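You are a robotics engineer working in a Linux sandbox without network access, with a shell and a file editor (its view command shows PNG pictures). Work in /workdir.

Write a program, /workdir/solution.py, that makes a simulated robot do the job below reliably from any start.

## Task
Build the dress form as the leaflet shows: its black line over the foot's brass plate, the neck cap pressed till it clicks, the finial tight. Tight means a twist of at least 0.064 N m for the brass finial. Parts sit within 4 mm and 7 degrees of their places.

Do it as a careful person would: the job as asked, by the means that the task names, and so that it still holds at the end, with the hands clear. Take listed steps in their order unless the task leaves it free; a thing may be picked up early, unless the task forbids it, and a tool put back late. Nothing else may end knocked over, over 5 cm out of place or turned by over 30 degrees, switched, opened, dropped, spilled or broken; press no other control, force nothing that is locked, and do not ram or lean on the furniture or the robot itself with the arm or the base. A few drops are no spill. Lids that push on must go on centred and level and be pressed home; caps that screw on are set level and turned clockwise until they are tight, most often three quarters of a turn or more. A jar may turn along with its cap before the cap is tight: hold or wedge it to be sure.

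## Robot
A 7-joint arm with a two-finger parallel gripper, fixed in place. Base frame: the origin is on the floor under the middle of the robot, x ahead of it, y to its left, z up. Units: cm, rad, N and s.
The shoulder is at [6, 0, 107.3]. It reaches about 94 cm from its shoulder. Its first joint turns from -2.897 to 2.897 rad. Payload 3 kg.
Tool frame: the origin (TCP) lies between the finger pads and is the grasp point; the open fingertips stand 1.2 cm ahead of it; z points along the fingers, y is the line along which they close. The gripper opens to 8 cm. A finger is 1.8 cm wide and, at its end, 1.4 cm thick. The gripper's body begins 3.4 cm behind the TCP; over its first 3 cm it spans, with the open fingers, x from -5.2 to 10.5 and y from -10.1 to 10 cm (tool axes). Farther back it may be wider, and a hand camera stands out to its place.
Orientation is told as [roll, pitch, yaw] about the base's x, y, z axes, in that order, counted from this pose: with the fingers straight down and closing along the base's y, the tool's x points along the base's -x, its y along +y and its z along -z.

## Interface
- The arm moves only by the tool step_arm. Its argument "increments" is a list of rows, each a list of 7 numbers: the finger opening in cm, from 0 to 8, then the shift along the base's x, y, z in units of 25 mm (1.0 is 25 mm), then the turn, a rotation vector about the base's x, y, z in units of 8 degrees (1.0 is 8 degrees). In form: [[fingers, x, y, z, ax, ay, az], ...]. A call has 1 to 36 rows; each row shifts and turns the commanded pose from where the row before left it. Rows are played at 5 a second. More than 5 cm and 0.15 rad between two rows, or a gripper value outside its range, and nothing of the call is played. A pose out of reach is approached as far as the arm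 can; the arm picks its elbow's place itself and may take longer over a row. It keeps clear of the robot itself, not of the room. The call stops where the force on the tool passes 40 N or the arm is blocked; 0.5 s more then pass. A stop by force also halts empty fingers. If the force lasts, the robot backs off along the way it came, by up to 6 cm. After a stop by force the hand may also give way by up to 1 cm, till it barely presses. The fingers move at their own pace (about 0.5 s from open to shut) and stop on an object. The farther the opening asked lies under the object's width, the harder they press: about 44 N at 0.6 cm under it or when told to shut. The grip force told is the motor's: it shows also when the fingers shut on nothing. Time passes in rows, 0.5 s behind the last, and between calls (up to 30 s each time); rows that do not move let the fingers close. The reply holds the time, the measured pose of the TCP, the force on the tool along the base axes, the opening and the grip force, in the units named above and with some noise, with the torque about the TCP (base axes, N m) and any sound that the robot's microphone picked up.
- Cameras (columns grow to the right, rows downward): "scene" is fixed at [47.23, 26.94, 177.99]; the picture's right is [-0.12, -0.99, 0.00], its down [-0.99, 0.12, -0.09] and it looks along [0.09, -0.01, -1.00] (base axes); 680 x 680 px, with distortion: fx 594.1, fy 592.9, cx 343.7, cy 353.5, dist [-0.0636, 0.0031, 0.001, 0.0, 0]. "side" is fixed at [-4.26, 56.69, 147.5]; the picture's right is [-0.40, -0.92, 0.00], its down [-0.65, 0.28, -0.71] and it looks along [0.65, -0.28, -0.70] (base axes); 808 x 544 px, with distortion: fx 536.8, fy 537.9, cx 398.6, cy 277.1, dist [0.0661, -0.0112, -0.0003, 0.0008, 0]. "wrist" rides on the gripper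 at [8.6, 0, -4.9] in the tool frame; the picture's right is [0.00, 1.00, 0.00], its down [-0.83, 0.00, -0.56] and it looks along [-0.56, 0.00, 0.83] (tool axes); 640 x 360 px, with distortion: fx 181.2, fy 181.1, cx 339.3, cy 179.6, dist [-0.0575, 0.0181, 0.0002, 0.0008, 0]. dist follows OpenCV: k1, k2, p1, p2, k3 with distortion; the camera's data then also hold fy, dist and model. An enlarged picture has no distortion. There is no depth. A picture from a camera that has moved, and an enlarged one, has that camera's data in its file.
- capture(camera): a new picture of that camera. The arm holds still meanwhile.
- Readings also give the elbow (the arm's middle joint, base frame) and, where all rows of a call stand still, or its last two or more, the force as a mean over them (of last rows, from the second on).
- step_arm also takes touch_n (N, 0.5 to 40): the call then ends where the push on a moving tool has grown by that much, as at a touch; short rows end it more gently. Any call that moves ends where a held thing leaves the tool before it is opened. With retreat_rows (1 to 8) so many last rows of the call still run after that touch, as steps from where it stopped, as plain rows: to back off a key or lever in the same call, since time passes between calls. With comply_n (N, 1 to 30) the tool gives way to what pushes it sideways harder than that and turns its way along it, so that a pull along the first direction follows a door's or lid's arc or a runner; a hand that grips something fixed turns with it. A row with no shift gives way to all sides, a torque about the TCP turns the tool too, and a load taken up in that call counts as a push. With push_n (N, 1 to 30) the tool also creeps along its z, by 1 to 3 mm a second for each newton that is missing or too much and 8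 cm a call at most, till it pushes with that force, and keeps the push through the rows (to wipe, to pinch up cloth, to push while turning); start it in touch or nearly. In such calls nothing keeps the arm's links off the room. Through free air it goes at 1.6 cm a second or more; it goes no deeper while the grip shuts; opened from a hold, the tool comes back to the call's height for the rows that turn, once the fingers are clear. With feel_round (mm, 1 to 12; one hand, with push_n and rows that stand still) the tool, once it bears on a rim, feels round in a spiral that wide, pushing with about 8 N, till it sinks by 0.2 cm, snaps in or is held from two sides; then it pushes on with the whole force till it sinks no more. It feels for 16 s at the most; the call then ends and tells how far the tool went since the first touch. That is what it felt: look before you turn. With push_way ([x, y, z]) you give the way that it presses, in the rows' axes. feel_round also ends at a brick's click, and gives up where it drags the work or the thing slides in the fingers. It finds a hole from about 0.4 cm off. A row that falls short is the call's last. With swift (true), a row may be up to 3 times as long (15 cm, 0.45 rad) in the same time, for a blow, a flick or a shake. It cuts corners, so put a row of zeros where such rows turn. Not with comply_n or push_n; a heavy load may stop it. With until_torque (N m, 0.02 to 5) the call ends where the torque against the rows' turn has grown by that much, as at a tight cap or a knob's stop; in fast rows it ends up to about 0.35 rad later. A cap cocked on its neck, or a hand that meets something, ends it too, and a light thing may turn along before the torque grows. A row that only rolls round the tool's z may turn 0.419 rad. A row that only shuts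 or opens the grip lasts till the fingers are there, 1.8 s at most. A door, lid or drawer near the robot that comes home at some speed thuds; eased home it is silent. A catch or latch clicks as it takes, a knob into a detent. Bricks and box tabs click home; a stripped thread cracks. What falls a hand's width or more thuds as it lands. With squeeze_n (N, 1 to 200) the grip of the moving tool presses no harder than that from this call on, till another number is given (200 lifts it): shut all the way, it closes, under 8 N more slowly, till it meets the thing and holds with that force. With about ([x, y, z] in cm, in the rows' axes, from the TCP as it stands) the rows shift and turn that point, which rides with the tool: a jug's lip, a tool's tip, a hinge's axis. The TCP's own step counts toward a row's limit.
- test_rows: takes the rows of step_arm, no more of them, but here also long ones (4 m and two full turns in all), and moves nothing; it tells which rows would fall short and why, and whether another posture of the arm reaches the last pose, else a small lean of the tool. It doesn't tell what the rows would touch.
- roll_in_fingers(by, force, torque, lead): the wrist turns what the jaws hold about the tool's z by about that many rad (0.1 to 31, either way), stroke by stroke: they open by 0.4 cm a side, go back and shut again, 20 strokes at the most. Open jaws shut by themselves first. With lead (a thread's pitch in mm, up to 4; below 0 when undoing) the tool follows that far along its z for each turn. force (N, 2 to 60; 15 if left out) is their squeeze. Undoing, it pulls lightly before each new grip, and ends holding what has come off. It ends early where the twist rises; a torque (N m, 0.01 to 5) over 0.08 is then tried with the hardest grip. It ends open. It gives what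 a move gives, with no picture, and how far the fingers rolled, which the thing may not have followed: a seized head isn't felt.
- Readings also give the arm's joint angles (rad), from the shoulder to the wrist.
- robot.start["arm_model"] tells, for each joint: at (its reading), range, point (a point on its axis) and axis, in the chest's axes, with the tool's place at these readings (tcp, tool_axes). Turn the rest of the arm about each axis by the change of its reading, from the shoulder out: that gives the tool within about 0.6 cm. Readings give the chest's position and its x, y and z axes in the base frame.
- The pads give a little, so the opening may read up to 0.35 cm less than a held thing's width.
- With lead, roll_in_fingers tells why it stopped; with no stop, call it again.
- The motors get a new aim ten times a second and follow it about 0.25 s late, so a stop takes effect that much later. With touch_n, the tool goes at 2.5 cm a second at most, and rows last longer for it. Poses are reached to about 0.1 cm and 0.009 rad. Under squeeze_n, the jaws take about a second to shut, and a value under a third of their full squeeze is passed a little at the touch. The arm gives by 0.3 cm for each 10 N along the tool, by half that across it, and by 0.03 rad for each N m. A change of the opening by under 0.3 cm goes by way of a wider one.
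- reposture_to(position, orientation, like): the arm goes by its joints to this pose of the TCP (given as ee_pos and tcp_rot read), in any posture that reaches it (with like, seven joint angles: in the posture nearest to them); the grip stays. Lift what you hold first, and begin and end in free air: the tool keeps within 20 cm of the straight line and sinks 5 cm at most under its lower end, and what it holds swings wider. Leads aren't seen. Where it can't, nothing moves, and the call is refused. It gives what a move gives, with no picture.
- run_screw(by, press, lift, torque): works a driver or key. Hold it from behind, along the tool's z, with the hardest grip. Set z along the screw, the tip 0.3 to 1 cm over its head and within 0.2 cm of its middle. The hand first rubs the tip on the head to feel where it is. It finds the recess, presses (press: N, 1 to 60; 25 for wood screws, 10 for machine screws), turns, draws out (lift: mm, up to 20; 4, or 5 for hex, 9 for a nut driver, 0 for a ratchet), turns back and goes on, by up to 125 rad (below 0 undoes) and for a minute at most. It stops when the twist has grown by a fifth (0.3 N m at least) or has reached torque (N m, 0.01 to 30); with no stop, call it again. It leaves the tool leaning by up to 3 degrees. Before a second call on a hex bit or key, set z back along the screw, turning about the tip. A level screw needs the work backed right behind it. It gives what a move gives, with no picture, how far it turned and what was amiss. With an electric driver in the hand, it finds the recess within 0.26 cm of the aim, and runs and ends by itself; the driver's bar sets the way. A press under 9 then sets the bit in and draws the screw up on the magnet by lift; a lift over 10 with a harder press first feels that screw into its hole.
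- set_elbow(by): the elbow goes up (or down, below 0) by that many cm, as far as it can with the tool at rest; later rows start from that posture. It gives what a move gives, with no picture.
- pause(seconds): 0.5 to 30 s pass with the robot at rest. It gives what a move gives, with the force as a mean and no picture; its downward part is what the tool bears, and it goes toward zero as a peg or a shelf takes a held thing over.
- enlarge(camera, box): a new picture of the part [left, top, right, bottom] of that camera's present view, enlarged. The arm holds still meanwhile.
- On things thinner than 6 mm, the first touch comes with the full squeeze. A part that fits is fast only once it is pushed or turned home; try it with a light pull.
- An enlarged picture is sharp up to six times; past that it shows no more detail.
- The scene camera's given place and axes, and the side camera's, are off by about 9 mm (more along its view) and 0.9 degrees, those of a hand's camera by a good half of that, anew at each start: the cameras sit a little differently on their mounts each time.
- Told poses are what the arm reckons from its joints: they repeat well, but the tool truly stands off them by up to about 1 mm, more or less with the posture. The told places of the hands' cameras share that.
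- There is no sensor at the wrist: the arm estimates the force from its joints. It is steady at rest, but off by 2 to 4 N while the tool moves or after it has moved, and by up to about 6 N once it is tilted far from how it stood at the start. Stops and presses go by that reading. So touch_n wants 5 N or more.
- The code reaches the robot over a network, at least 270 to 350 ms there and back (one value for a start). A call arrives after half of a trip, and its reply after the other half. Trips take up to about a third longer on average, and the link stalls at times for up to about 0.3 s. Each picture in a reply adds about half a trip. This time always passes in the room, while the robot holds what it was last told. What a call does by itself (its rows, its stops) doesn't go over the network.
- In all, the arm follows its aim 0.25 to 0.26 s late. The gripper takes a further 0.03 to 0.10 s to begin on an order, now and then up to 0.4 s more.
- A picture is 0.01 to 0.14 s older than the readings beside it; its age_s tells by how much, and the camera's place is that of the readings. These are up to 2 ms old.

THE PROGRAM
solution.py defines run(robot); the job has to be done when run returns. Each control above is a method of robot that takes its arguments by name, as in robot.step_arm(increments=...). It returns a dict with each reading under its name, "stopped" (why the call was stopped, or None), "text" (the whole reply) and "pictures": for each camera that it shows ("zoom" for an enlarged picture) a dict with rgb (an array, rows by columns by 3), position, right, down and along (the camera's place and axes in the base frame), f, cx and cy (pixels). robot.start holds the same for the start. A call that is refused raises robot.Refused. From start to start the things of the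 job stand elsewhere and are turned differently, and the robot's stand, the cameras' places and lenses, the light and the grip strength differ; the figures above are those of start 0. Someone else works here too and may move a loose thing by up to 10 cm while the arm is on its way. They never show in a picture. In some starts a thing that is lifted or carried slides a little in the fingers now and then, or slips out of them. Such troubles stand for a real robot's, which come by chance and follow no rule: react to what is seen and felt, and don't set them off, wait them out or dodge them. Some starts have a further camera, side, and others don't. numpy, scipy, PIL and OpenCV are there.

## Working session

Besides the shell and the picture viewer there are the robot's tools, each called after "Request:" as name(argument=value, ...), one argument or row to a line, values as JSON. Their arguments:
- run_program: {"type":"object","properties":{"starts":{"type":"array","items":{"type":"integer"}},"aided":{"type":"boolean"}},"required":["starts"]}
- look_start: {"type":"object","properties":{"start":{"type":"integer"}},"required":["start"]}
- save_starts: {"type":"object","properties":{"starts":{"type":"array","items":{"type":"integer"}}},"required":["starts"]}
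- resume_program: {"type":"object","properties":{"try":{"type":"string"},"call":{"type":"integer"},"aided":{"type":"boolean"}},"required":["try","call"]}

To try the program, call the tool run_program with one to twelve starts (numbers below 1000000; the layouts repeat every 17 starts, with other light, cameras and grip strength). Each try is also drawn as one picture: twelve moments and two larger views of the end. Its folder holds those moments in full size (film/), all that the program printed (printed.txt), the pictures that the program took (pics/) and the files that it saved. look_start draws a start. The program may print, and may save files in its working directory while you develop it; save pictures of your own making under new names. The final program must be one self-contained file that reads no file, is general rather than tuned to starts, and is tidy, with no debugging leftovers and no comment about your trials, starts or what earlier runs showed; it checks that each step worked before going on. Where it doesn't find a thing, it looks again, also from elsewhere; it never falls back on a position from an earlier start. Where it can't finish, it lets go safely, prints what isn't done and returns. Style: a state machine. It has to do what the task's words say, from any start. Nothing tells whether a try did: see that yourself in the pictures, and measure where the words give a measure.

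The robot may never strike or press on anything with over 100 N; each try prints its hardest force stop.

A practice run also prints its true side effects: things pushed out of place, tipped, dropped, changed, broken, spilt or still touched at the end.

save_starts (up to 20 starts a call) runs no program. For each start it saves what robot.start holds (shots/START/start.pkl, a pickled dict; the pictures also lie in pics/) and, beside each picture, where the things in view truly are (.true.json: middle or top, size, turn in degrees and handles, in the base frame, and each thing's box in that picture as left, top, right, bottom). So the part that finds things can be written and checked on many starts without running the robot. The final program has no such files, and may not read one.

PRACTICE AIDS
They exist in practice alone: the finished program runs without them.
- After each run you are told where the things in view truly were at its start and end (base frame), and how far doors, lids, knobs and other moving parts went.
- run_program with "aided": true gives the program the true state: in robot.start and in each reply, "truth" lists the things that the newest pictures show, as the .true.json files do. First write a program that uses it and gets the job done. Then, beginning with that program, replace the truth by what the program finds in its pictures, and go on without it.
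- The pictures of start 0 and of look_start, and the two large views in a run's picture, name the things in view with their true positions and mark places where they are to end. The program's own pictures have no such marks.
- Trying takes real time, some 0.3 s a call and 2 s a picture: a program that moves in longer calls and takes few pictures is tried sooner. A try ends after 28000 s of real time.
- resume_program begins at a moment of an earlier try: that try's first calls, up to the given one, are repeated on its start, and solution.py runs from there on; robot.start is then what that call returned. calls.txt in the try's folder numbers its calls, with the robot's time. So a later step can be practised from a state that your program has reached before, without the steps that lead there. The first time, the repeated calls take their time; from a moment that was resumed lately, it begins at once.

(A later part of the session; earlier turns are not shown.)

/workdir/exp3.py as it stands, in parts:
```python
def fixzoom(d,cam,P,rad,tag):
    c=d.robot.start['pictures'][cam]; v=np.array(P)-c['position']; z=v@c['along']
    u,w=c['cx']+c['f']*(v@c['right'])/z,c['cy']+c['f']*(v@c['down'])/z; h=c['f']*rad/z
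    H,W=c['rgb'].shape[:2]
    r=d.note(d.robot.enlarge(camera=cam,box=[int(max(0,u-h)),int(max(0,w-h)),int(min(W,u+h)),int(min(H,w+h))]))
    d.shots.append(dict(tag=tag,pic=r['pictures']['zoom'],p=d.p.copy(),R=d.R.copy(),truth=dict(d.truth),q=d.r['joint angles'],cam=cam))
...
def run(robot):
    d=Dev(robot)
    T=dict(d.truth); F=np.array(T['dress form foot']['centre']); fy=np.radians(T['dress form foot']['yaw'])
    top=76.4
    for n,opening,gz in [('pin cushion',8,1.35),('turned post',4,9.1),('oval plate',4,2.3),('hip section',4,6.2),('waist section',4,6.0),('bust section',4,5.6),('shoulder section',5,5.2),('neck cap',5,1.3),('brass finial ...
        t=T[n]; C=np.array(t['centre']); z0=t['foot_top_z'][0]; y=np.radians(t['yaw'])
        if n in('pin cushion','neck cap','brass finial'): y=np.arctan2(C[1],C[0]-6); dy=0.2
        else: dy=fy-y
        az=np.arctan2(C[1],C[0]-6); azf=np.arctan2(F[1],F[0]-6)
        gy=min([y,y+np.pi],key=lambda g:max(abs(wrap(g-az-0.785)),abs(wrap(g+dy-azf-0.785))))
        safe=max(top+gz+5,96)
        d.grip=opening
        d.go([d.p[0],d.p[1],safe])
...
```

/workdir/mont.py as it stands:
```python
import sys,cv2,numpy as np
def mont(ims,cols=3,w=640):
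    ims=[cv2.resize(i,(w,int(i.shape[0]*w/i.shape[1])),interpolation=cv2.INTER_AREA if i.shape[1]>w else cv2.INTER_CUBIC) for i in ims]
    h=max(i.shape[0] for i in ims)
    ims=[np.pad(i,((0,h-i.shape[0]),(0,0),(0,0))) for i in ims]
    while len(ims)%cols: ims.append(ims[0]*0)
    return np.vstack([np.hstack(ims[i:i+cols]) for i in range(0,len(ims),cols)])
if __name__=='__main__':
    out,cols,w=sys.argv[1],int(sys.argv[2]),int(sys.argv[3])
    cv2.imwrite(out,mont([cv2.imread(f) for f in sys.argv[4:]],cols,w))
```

View /workdir/v/m.png

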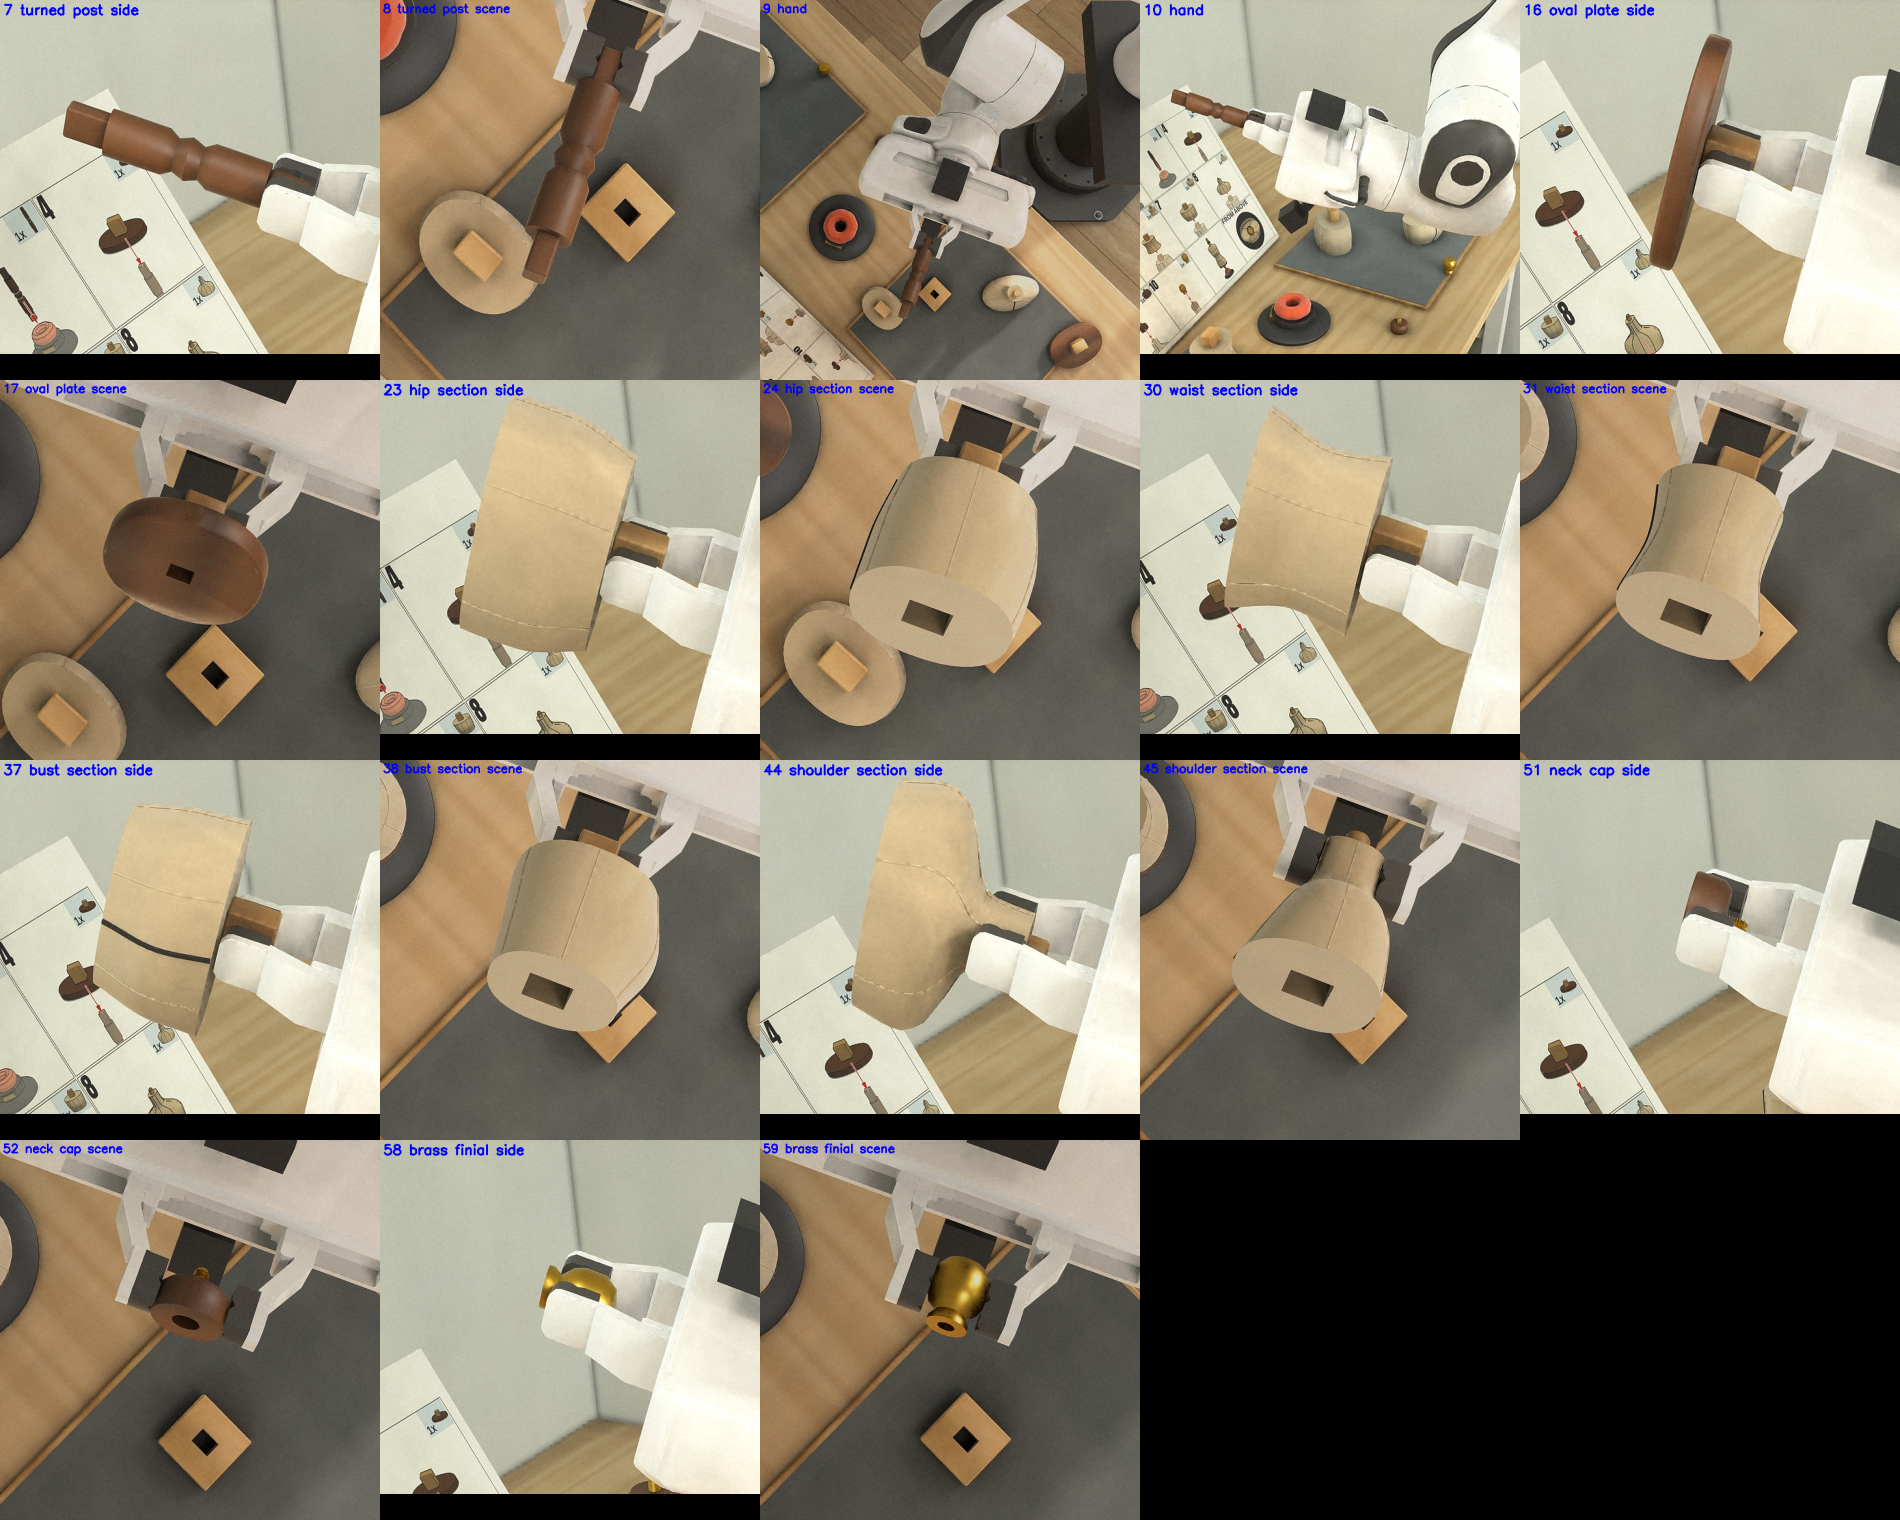

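View /workdir/v/m2.png

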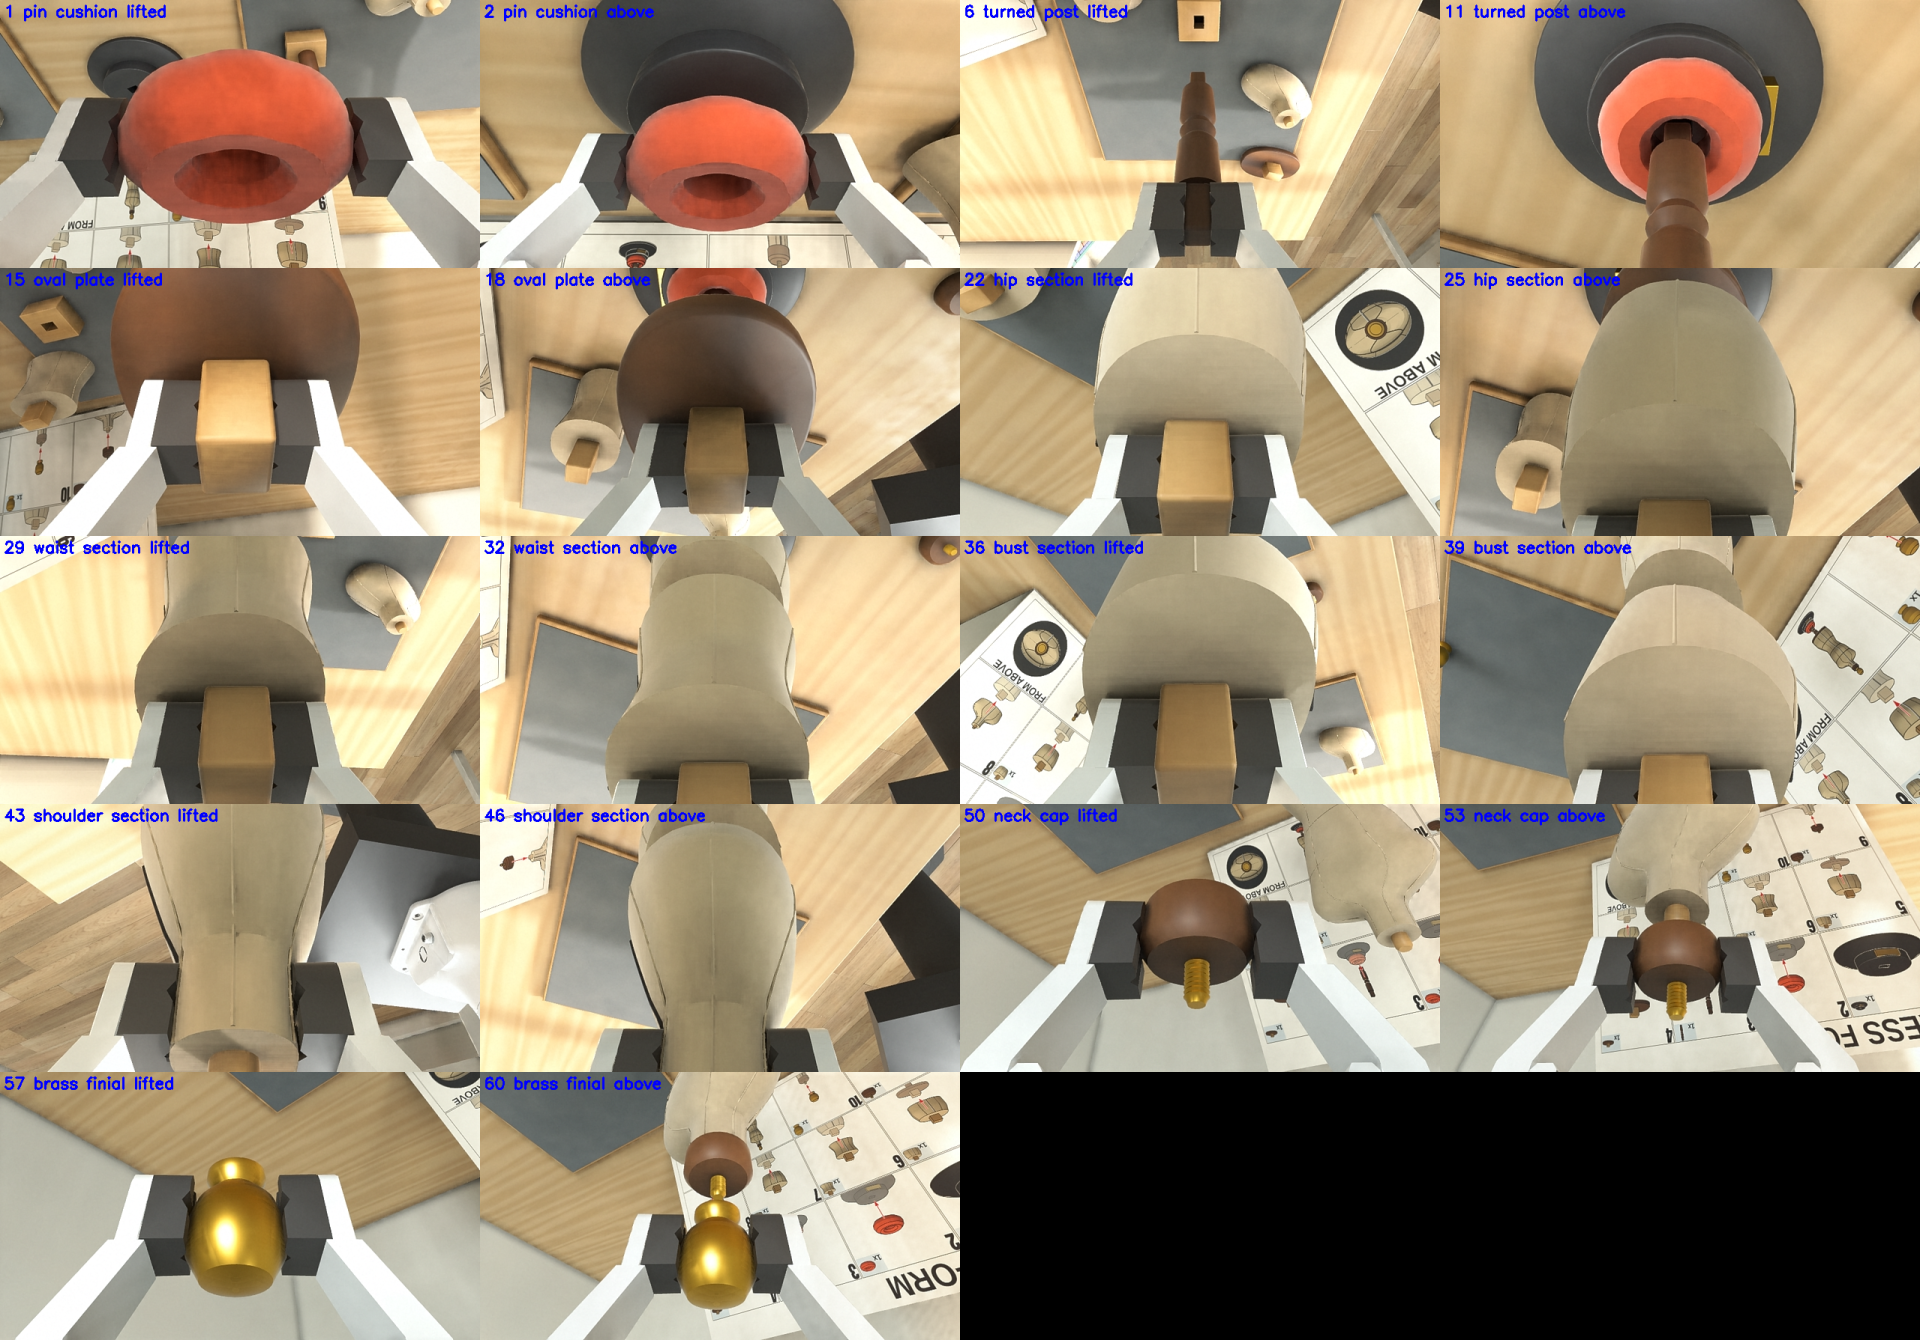

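```bash
mkdir -p /workdir/src; cd /workdir; cat > src/a_head.py <<'EOF'
"""Builds the dress form.

Every part is found by fitting its shape to the edges in camera pictures: roughly in the scene camera,
then closely in the wrist camera. A state machine fetches the parts in the leaflet's order, seats them,
tightens the finial and turns the form back so that its black line stands over the brass plate.
Lengths are in cm, angles in rad, poses are 4 x 4 matrices in the base frame.
"""
import itertools

import cv2
import numpy as np
from scipy.spatial.transform import Rotation

DEG = np.pi / 180
EX, EY, EZ = np.eye(3)


# ---------------------------------------------------------------- poses

def unit(v):
    return v / np.maximum(np.linalg.norm(v, axis=-1, keepdims=True), 1e-12)


def wrap(angle):
    return (angle + np.pi) % (2 * np.pi) - np.pi


def turn(vector):
    return cv2.Rodrigues(np.asarray(vector, float))[0]


def turn_vector(rot):
    return Rotation.from_matrix(rot).as_rotvec()


def pose(position=(0, 0, 0), rot=np.eye(3)):
    result = np.eye(4)
    result[:3, :3], result[:3, 3] = rot, position
    return result


def upright(position, yaw=0.0):
    return pose(position, turn(yaw * EZ))


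def inverse(frame):
    return pose(-frame[:3, :3].T @ frame[:3, 3], frame[:3, :3].T)


def apply(frame, points):
    return np.asarray(points, float) @ frame[:3, :3].T + frame[:3, 3]


def shifted(frame, shift):
    return pose(frame[:3, 3] + shift, frame[:3, :3])


def twisted(frame, twist, centre):
    """The frame turned by twist[3:] about a point, then shifted by twist[:3]."""
    rot = turn(twist[3:])
    return pose(centre + rot @ (frame[:3, 3] - centre) + twist[:3], rot @ frame[:3, :3])


def yaw_of(frame):
    return np.arctan2(frame[1, 0] - frame[0, 1], frame[0, 0] + frame[1, 1])


def tilt_of(frame):
    return np.arccos(np.clip(frame[2, 2], -1, 1))


def angle_between(a, b):
    return np.linalg.norm(turn_vector(a[:3, :3] @ b[:3, :3].T))


def heading(angle):
    return np.array([np.cos(angle), np.sin(angle), 0.0])


def flat_distance(a, b):
    return np.hypot(a[0] - b[0], a[1] - b[1])

EOF
cat > src/b_solids.py <<'EOF'

# ---------------------------------------------------------------- solids

def edge_line(start, end, normal_a, normal_b, spacing=0.12):
    """Samples of a straight edge, as rows of point, tangent and the normals of its two faces."""
    start, end = np.asarray(start, float), np.asarray(end, float)
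    length = np.linalg.norm(end - start)
    count = int(np.clip(length / spacing, 2, 40))
    margin = min(0.1 / length, 0.25)
    points = start + np.linspace(margin, 1 - margin, count)[:, None] * (end - start)
    return np.stack(np.broadcast_arrays(points, unit(end - start), np.asarray(normal_a, float),
                                        np.asarray(normal_b, float)), axis=1)


def edge_loop(corners, normal):
    """Samples of a closed outline drawn on a flat face."""
    return np.concatenate([edge_line(a, b, normal, normal) for a, b in zip(corners, np.roll(corners, 1, axis=0))])


class Block:
    """A box between two corners, with edges eased by a bevel."""
    skin = None

    def __init__(self, low, high, bevel=0.0, rooted=False):
        self.low, self.high = np.minimum(low, high).astype(float), np.maximum(low, high).astype(float)
        middle, half = (self.low + self.high) / 2, (self.high - self.low) / 2
        lines = []
        for k, sign_i, sign_j in itertools.product(range(3), (-1, 1), (-1, 1)):
            along, a, b = np.eye(3)[k], sign_i * np.eye(3)[k - 1], sign_j * np.eye(3)[k - 2]
            at_root = rooted and a[2] + b[2] < 0
            point = middle + (a + b) * (half - (0 if at_root else bevel))
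            faces = (a + b + EZ,) * 2 if at_root else (a, b)
            lines.append(edge_line(point - along * half, point + along * half, *faces))
        self.edges = np.concatenate(lines)

    def contains(self, points, margin):
        return np.all((points > self.low + margin) & (points < self.high - margin), axis=-1)

    def depth(self, points):
        """About how far the points lie inside; below zero outside."""
        outside = np.maximum(self.low - points, points - self.high)
        return -np.linalg.norm(np.maximum(outside, 0), axis=-1) - np.minimum(outside.max(axis=-1), 0)

    def cloud(self, spacing):
        ticks = [np.linspace(a, b, int(np.ceil((b - a) / spacing)) + 1) for a, b in zip(self.low, self.high)]
        grid = np.stack(np.meshgrid(*ticks), axis=-1).reshape(-1, 3)
        return grid[~self.contains(grid, 1e-6)]


class Loft:
    """A body of elliptic rings (z, half width, half depth, shift along y), listed from bottom to top.

    Round rings are given as (z, radius). The rings named in sharp show as edges; bore is the radius of a
    hole along the axis.
    """
    ANGLES = np.linspace(0, 2 * np.pi, 72, endpoint=False)

    def __init__(self, rings, sharp=(0, -1), bore=0.0):
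        rings = np.array([(r[0], r[1], r[1], 0) if len(r) == 2 else (*r, 0)[:4] for r in rings], float)
        self.rings, self.bore = rings, bore
        points, normals, firsts, lasts = [], [], [], []
        for lower, upper in zip(rings, rings[1:]):
            count = int(np.linalg.norm(upper - lower) / 0.17) + 2
            band, tangents = self.circles(np.linspace(lower, upper, count))
            points.append(band)
            normals.append(unit(np.cross(tangents, band[-1] - band[0])))
            firsts.append(normals[-1][0])
            lasts.append(normals[-1][-1])
        self.skin = np.concatenate(points), np.concatenate(normals)
        circles, tangents = self.circles(rings)
        below, above = [-EZ] + lasts, firsts + [EZ]
        self.edges = np.concatenate([np.zeros((0, 4, 3))] + [
            np.stack(np.broadcast_arrays(circles[i], unit(tangents[i]), below[i], above[i]), axis=1) for i in sharp])

    def circles(self, rings):
        z, a, b, y = (column[:, None] for column in rings.T)
        cos, sin = np.cos(self.ANGLES), np.sin(self.ANGLES)
        return (np.stack(np.broadcast_arrays(a * cos, y + b * sin, z), axis=-1),
                np.stack(np.broadcast_arrays(-a * sin, b * cos, 0 * z), axis=-1))

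    def ring_at(self, z):
        return [np.interp(z, self.rings[:, 0], self.rings[:, k]) for k in (1, 2, 3)]

    def contains(self, points, margin):
        x, y, z = np.moveaxis(points, -1, 0)
        a, b, shift = self.ring_at(z)
        inside = (x / (a - margin)) ** 2 + ((y - shift) / (b - margin)) ** 2 < 1
        if self.bore:
            inside &= np.hypot(x, y) > self.bore + margin
        return inside & (z > self.rings[0, 0] + margin) & (z < self.rings[-1, 0] - margin)

    def cloud(self, spacing):
        points = self.skin[0].reshape(-1, 3)
        ends = [self.circles(self.rings[[0, -1]] * [1, k, k, 1])[0].reshape(-1, 3) for k in (0.1, 0.4, 0.7)]
        points = np.concatenate([self.circles(self.rings[[0, -1]])[0].reshape(-1, 3), points] + ends)
        return points[np.unique(np.round(points / spacing), axis=0, return_index=True)[1]]

    def horizon(self, eye):
        """The points where rays from the eye graze the skin, with the skin's normals there."""
        points, normals = self.skin
        facing = np.einsum("ijk,ijk->ij", normals, eye - points)
        found = []
        for axis in (0, 1):
            i, j = np.nonzero(facing * np.roll(facing, -1, axis) < 0)
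            if axis == 0:
                i, j = i[i < len(facing) - 1], j[i < len(facing) - 1]
            after = (i + 1, j) if axis == 0 else (i, (j + 1) % facing.shape[1])
            share = (facing[i, j] / (facing[i, j] - facing[after]))[:, None]
            found.append([(1 - share) * grid[i, j] + share * grid[after] for grid in (points, normals)])
        return np.concatenate([f[0] for f in found]), unit(np.concatenate([f[1] for f in found]))


class Shape:
    """Solids and drawn lines that move as one."""
    RAY_STEPS = np.cumsum(np.geomspace(0.12, 0.9, 26))

    def __init__(self, solids, marks=()):
        self.solids = solids
        self.edges = np.concatenate([s.edges for s in solids] + list(marks))
        self.cloud = np.concatenate([s.cloud(0.6) for s in solids])
        self.low, self.high = self.cloud.min(axis=0), self.cloud.max(axis=0)
        self.middle = np.array([0, 0, (self.low[2] + self.high[2]) / 2])
        self.radius = np.linalg.norm(self.cloud - self.middle, axis=1).max()

    def hides(self, points, eye):
        """Whether this shape lies between the points and the eye, all in its own frame."""
        rays = unit(eye - points)
        nearest = np.einsum("ij,ij->i", self.middle - points, rays)
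        gap = np.linalg.norm(points + nearest[:, None] * rays - self.middle, axis=1)
        near = np.flatnonzero((gap < self.radius) & (nearest > -self.radius))
        begin = np.maximum(nearest[near] - self.radius, 0)
        samples = points[near, None] + (begin[:, None] + self.RAY_STEPS)[..., None] * rays[near, None]
        hidden = np.zeros(len(points), bool)
        for solid in self.solids:
            hidden[near] |= solid.contains(samples, 0.03).any(axis=1)
        return hidden

    def outline(self, eye):
        """Points of the edges that face the eye, and the normals of the planes through them and the eye."""
        point, tangent, face_a, face_b = np.moveaxis(self.edges, 1, 0)
        ray = unit(eye - point)
        shown = np.maximum(np.einsum("ij,ij->i", face_a, ray), np.einsum("ij,ij->i", face_b, ray)) > 0.05
        found = [(point[shown], unit(np.cross(tangent[shown], ray[shown])))]
        found += [s.horizon(eye) for s in self.solids if s.skin is not None]
        return np.concatenate([f[0] for f in found]), np.concatenate([f[1] for f in found])

EOF
cat > src/d_fit.py <<'EOF'

# ---------------------------------------------------------------- fitting shapes to pictures

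class View:
    """An undistorted picture with its camera: x to the right, y down, z along the view."""

    def __init__(self, picture, camera=None, tool=None):
        self.rgb = picture["rgb"]
        self.f, self.centre = picture["f"], np.array([picture["cx"], picture["cy"]])
        self.size = np.array(self.rgb.shape[1::-1])
        self.camera, self.tool = told_camera(picture) if camera is None else camera, tool
        self.covers = []
        logs = np.log(cv2.GaussianBlur(self.rgb.astype(np.float32), (0, 0), 0.8) + 25)
        self.tones = logs @ np.float32([[1 / 3, 1.5, 0.75], [1 / 3, -1.5, 0.75], [1 / 3, 0, -1.5]])

    @property
    def eye(self):
        return self.camera[:3, 3]

    def project(self, points):
        local = (np.asarray(points, float) - self.eye) @ self.camera[:3, :3]
        return self.centre + self.f * local[..., :2] / np.maximum(local[..., 2:], 1e-3)

    def ground(self, pixels, height):
        """Where the rays of these pixels meet a level plane."""
        local = (np.asarray(pixels, float) - self.centre) / self.f
        rays = np.concatenate([local, np.ones_like(local[..., :1])], axis=-1) @ self.camera[:3, :3].T
        return self.eye + rays * (height - self.eye[2]) / np.minimum(rays[..., 2:], -1e-3)

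    def shows(self, pixels, margin=3):
        return np.all((pixels > margin) & (pixels < self.size - 1 - margin), axis=-1)

    def scale(self, point):
        """Pixels to the cm at this point."""
        return self.f / max((point - self.eye) @ self.camera[:3, 2], 1.0)

    def sample(self, image, pixels):
        pixels = np.asarray(pixels, np.float32)
        return cv2.remap(image, pixels[..., 0], pixels[..., 1], cv2.INTER_LINEAR, borderMode=cv2.BORDER_REPLICATE)

    def hidden(self, points, shape, frame):
        result = np.zeros(len(points), bool)
        for cover, place in [(shape, frame)] + self.covers:
            back = inverse(place)
            result |= cover.hides(apply(back, points), apply(back, self.eye))
        return result

    def outline(self, shape, frame, spacing=5.0):
        """The shape's visible edges, evenly spaced: points, pixels and the edges' normals in the picture."""
        points, normals = shape.outline(apply(inverse(frame), self.eye))
        points, normals = apply(frame, points), normals @ frame[:3, :3].T
        pixels, across = self.project(points), unit(normals @ self.camera[:3, :2])
        keep = np.flatnonzero(self.shows(pixels))
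        cells = np.floor(pixels[keep] / spacing) @ [4, 4096] + np.round(np.arctan2(*across[keep].T) * 4 / np.pi) % 4
        keep = keep[np.unique(cells, return_index=True)[1]]
        keep = keep[~self.hidden(points[keep], shape, frame)]
        return points[keep], pixels[keep], across[keep]

    def edges_near(self, pixels, across, reach):
        """Edges met along the normals: their distances in pixels and strengths from 0 to 1, a row a point."""
        steps = np.arange(-reach - 2, reach + 3.0)
        line = pixels[:, None] + steps[:, None] * across[:, None]
        side = 1.5 * across[:, None, ::-1] * [1, -1]
        left, middle, right = (self.sample(self.tones, line + k * side) for k in (-1, 0, 1))
        mean = (left + middle + right) / 3
        normal = ((mean[:, 2:] - mean[:, :-2]) ** 2).sum(axis=-1) / 4
        slanting = ((right - left)[:, 1:-1] ** 2).sum(axis=-1) / 9
        slope = np.sqrt(normal)
        before, here, after = slope[:, :-2], slope[:, 1:-1], slope[:, 2:]
        peak = (here >= before) & (here > after) & (normal > 4 * slanting)[:, 1:-1]
        fraction = 0.5 * (before - after) / np.minimum(before - 2 * here + after, -1e-9)
        strength = here ** 2 / (here ** 2 + self.faint ** 2)
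        return steps[2:-2] + np.where(peak, fraction, 0), np.where(peak, strength, 0)

    faint = 0.02

    def motion(self, points, across, centre):
        """How far the edges move along their normals, in pixels, for each part of a twist about centre."""
        local = (points - self.eye) @ self.camera[:3, :3]
        depth = local[:, 2:]
        slopes = np.hstack([across, -(across * local[:, :2]).sum(axis=1, keepdims=True) / depth]) * self.f / depth
        slopes = slopes @ self.camera[:3, :3].T
        return np.hstack([slopes, np.cross(points - centre, slopes)])


def told_camera(picture):
    axes = np.column_stack([picture["right"], picture["down"], picture["along"]])
    return pose(picture["position"], Rotation.from_matrix(axes).as_matrix())


def match(distances, strengths, predicted, width):
    """For each point the likeliest of its edges: the distance to it and a weight."""
    likely = strengths * np.exp(-0.5 * ((distances - predicted[:, None]) / np.reshape(width, (-1, 1))) ** 2)
    rows, best = np.arange(len(likely)), likely.argmax(axis=1)
    return distances[rows, best], likely[rows, best]


def support(shape, frame, views, width=1.2):
    """How well the pictures' edges bear out this pose, from 0 to 1, for each view."""
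    result = []
    for view in views:
        _, pixels, across = view.outline(shape, frame)
        if len(pixels) < 12:
            result.append(0.0)
            continue
        result.append(match(*view.edges_near(pixels, across, 4), np.zeros(len(pixels)), width)[1].mean())
    return np.array(result)


def fit(shape, frame, views, slack, widths=(8, 4, 2, 1.2), anchor=None):
    """Moves the shape till its edges meet those in the views.

    slack tells how far the pose may stray from the anchor (by default its first value): three lengths and
    three angles along the anchor's own axes.
    """
    anchor = frame if anchor is None else anchor
    axes = np.kron(np.eye(2), anchor[:3, :3])
    stiffness = axes @ np.diag(np.asarray(slack, float) ** -2) @ axes.T
    for width in widths:
        centre = apply(frame, shape.middle)
        found = []
        for view in views:
            points, pixels, across = view.outline(shape, frame)
            if len(points):
                found.append((view.motion(points, across, centre), *view.edges_near(pixels, across, int(2.5 * width) + 1)))
        if not found:
            break
        motion, distances, strengths = (np.concatenate(column) for column in zip(*found))
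        strayed = np.concatenate([centre - apply(anchor, shape.middle), turn_vector(frame[:3, :3] @ anchor[:3, :3].T)])
        twist = np.zeros(6)
        for narrowing in (1.0, 0.85, 0.7, 0.6):
            wanted, weight = match(distances, strengths, motion @ twist, width * narrowing)
            weighted = motion.T * weight / (4 * width ** 2)
            twist = np.linalg.solve(weighted @ motion + stiffness, weighted @ wanted - stiffness @ strayed)
        frame = twisted(frame, twist, centre)
    return frame

EOF
cat > shapes0.py <<'EOF'
# parametric shapes for the offline measurement
from core import *
def tenon(z,hx=1.1,hy=0.8,h=2.0,bev=0.02): return Block([-hx,-hy,z],[hx,hy,z+h],bev,True)
def stripe(loft,half=0.1,lift=0.03):
    out=[]
    for s in(-half,half):
        pts=[(s,y-b-lift,z) for z,a,b,y in loft.rings]
        for p,q in zip(pts,pts[1:]):
            n=unit(np.cross(EX,np.subtract(q,p))); 
            if np.linalg.norm(np.subtract(q,p))>0.25: out.append(edge_line(p,q,n,n))
    return np.concatenate(out)
P={}
B={}
P['dress form foot']=dict(r=5.8,z1=0.4,r1=5.5,z2=0.6,z3=1.0,hub=3.4,top=2.4,hx=0.65,hy=0.5,px=1.5,py=3.55,pz0=1.2,pz1=2.1)
B['dress form foot']=lambda p:Shape([Loft([(0,p['r']),(p['z1'],p['r']),(p['z3'],p['hub'])],sharp=(0,)),Loft([(p['z3'],p['hub']),(p['top'],p['hub'])],sharp=(-1,)),Block([-p['px'],-p['py'],p['pz0']],[p['px'],-2.9,p['pz1']])],
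   [edge_loop(np.array([[-1,-1,0],[1,-1,0],[1,1,0],[-1,1,0]])*[p['hx'],p['hy'],0]+[0,0,p['top']],EZ)])
P['turned post']=dict(hx=0.6,hy=0.45,r=0.9,za=1.6,zb=7.8,top=9.4,g0=3.9,g1=4.3,g2=4.7,rg=0.62,rb=0.85,bev=0.02)
B['turned post']=lambda p:Shape([Block([-p['hx'],-p['hy'],0],[p['hx'],p['hy'],p['za']],p['bev']),tenon(p['zb'],p['hx'],p['hy'],p['top']-p['zb'],p['bev']),
   Loft([(p['za'],p['r']),(p['g0'],p['r']),(p['g1'],p['rg']),(p['g2'],p['rb']),(2*p['g2']-p['g1'],p['rg']),(2*p['g2']-p['g0'],p['r']),(p['zb'],p['r'])])])
P['pin cushion']=dict(r0=2.2,z1=0.45,r1=2.7,r2=2.85,rt=2.0,ri=1.3,rb=1.05,zb=1.5,top=1.9)
B['pin cushion']=lambda p:Shape([Loft([(0,p['r0']),(p['z1'],p['r1']),(0.95,p['r2']),(p['top']-p['z1'],p['r1']),(p['top'],p['rt'])],sharp=(),bore=p['ri'])],[Loft([(p['zb'],p['rb']),(p['top'],p['ri'])]).edges[:,[0,1,3,3]]*[[1],[1],[0],[0]]+[[0,0,0],[0,0,0],[0,0,1],[0,0,1]]])
P['oval plate']=dict(a=4.6,b=3.1,h=0.9,e=0.12,hx=1.1,hy=0.8,th=2.0,bev=0.02)
B['oval plate']=lambda p:Shape([Loft([(0,p['a']-p['e'],p['b']-p['e']),(p['e'],p['a'],p['b']),(p['h']-p['e'],p['a'],p['b']),(p['h'],p['a']-p['e'],p['b']-p['e'])],sharp=()),tenon(p['h'],p['hx'],p['hy'],p['th'],p['bev'])])
def section(name,zs,As,Bs,Ys):
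    p={}
    for i in range(len(zs)): p[f'a{i}']=As[i];p[f'b{i}']=Bs[i];p[f'y{i}']=Ys[i]
    p['h']=zs[-1]
    def rings(p): return [(zs[i] if i<len(zs)-1 else p['h'],p[f'a{i}'],p[f'b{i}'],p[f'y{i}']) for i in range(len(zs))]
    if 'shoulder' in name:
        p.update(kr=0.5,kz=6.35,kt=0.35,top=6.6)
        def b(p):
            l=Loft(rings(p)); return Shape([l,Loft([(p['h'],p['kr']),(p['kz'],p['kr']),(p['top'],p['kt'])],sharp=(0,))],[stripe(l)])
    else:
        p.update(hx=1.1,hy=0.8,th=2.0,bev=0.02)
        def b(p):
            l=Loft(rings(p)); return Shape([l,tenon(p['h'],p['hx'],p['hy'],p['th'],p['bev'])],[stripe(l)])
    P[name]=p;B[name]=b
section('hip section',[0,1.2,2.4,3.6,4.8],[4.6,4.65,4.55,4.3,3.9],[3.1,3.2,3.15,3.0,2.75],[0]*5)
section('waist section',[0,0.92,1.84,2.76,3.68,4.6],[3.9,3.55,3.25,3.2,3.3,3.55],[2.75,2.5,2.3,2.25,2.35,2.5],[0]*6)
section('bust section',[0,1.05,2.1,3.15,4.2],[3.55,3.9,4.15,4.3,4.35],[2.5,2.8,3.1,3.05,2.8],[0,-0.1,-0.2,-0.15,0])
section('shoulder section',[0,0.8,1.6,2.1,2.6,3.1,3.6,4.0,4.6,5.8],[4.35,4.6,4.7,4.5,4.0,3.0,1.9,1.5,1.35,1.3],[2.8,2.65,2.4,2.2,2.0,1.75,1.5,1.35,1.3,1.3],[0]*10)
P['neck cap']=dict(r0=1.4,z1=0.3,r=1.45,z2=1.1,rt=1.15,h=1.4,sr=0.28,sz=2.15,st=0.18,top=2.3)
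B['neck cap']=lambda p:Shape([Loft([(0,p['r0']),(p['z1'],p['r']),(p['z2'],p['r']),(p['h'],p['rt'])]),Loft([(p['h'],p['sr']),(p['sz'],p['sr']),(p['top'],p['st'])],sharp=(0,))])
P['brass finial']=dict(r0=0.8,z1=0.2,r1=0.8,z2=0.55,r2=0.55,z3=0.9,r3=0.9,z4=1.5,r4=1.15,z5=2.2,r5=1.12,top=2.8,rt=0.78)
B['brass finial']=lambda p:Shape([Loft([(0,p['r0']),(p['z1'],p['r1']),(p['z2'],p['r2']),(p['z3'],p['r3']),(p['z4'],p['r4']),(p['z5'],p['r5']),(p['top'],p['rt'])])])
EOF
cat > mk.sh <<'EOF'
cd /workdir; cat src/[a-y]_*.py > core.py
EOF
sh mk.sh; cat > viz.py <<'EOF'
from core import *
from mont import mont
def draw(view,items,txt='',z=1,crop=None):
    im=cv2.resize(view.rgb[:,:,::-1],None,fx=z,fy=z,interpolation=cv2.INTER_CUBIC)
    allp=[]
    for shape,frame in items:
        _,px,ac=view.outline(shape,frame)
        if not len(px): continue
        w=match(*view.edges_near(px,ac,4),np.zeros(len(px)),1.2)[1]
        allp.append(px)
        for p,k in zip(px,w):
            cv2.circle(im,tuple(int(x) for x in ((p+0.5)*z-0.5)*16),int(16*1.0),(0,200,0) if k>0.4 else (255,0,255),-1,cv2.LINE_AA,4)
    if crop and allp:
        a=np.concatenate(allp)*z; c=(a.min(0)+a.max(0))/2; h=(a.max(0)-a.min(0)).max()/2*crop
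        M=np.float32([[1,0,h-c[0]],[0,1,h-c[1]]]); im=cv2.warpAffine(im,M,(int(2*h),int(2*h))); im=cv2.resize(im,(400,400),interpolation=cv2.INTER_AREA)
    cv2.putText(im,txt,(4,16),0,0.5,(255,60,0),2)
    return im
EOF
cat > t_fit0.py <<'EOF'
import pickle,time
from shapes0 import *
from viz import *
S=pickle.load(open('runs/006_start7/shots.pkl','rb'))
ims=[]
for s in S[1::2]:
    n=s['tag']; t=s['truth'][n]; sh=B[n](P[n]); v=View(s['pic'])
    T=upright([*t['centre'][:2],t['foot_top_z'][0]],t['yaw']*DEG)
    t0=time.time()
    T2=fit(sh,T,[v],[1,1,0.3,0.01,0.01,0.05],(20,14,8,4,2,1.2))
    print(n,np.round(T2[:3,3]-T[:3,3],2),support(sh,T2,[v]),round(time.time()-t0,2))
    ims.append(draw(v,[(sh,T2)],n,2,1.15))
cv2.imwrite('v/m.png',mont(ims,5,380))
EOF
python3 t_fit0.py
```

```text
dress form foot [-0.37 -0.44  0.45] [0.75206525] 0.02
dress form foot [0.42 0.24 0.65] [0.73292919] 0.02
turned post [-0.23 -0.46  0.41] [0.64140419] 0.02
turned post [0.27 0.33 0.51] [0.65308051] 0.02
pin cushion [-0.5  -0.39  0.41] [0.5158111] 0.02
pin cushion [0.54 0.32 0.74] [0.48264326] 0.02
shoulder section [-0.17 -0.68  0.47] [0.56902543] 0.02
shoulder section [0.19 0.24 0.37] [0.54928537] 0.02
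waist section [-0.49 -0.59  0.6 ] [0.45457408] 0.02
waist section [0.5  0.4  0.64] [0.40334834] 0.02
oval plate [-0.05 -0.62  0.54] [0.56889022] 0.01
oval plate [0.41 0.22 0.46] [0.56600055] 0.02
bust section [-0.48 -0.06  0.68] [0.47444062] 0.02
bust section [0.85 0.21 0.54] [0.35598099] 0.02
brass finial [-0.42 -0.08  0.23] [0.53183436] 0.01
brass finial [0.35 0.13 0.29] [0.48109382] 0.01
neck cap [-0.52 -0.31  0.5 ] [0.50682038] 0.02
neck cap [0.42 0.13 0.6 ] [0.48146134] 0.02
hip section [-0.6  -0.45  0.55] [0.52911546] 0.02
hip section [ 0.55 -0.18  0.65] [0.49734339] 0.02
```

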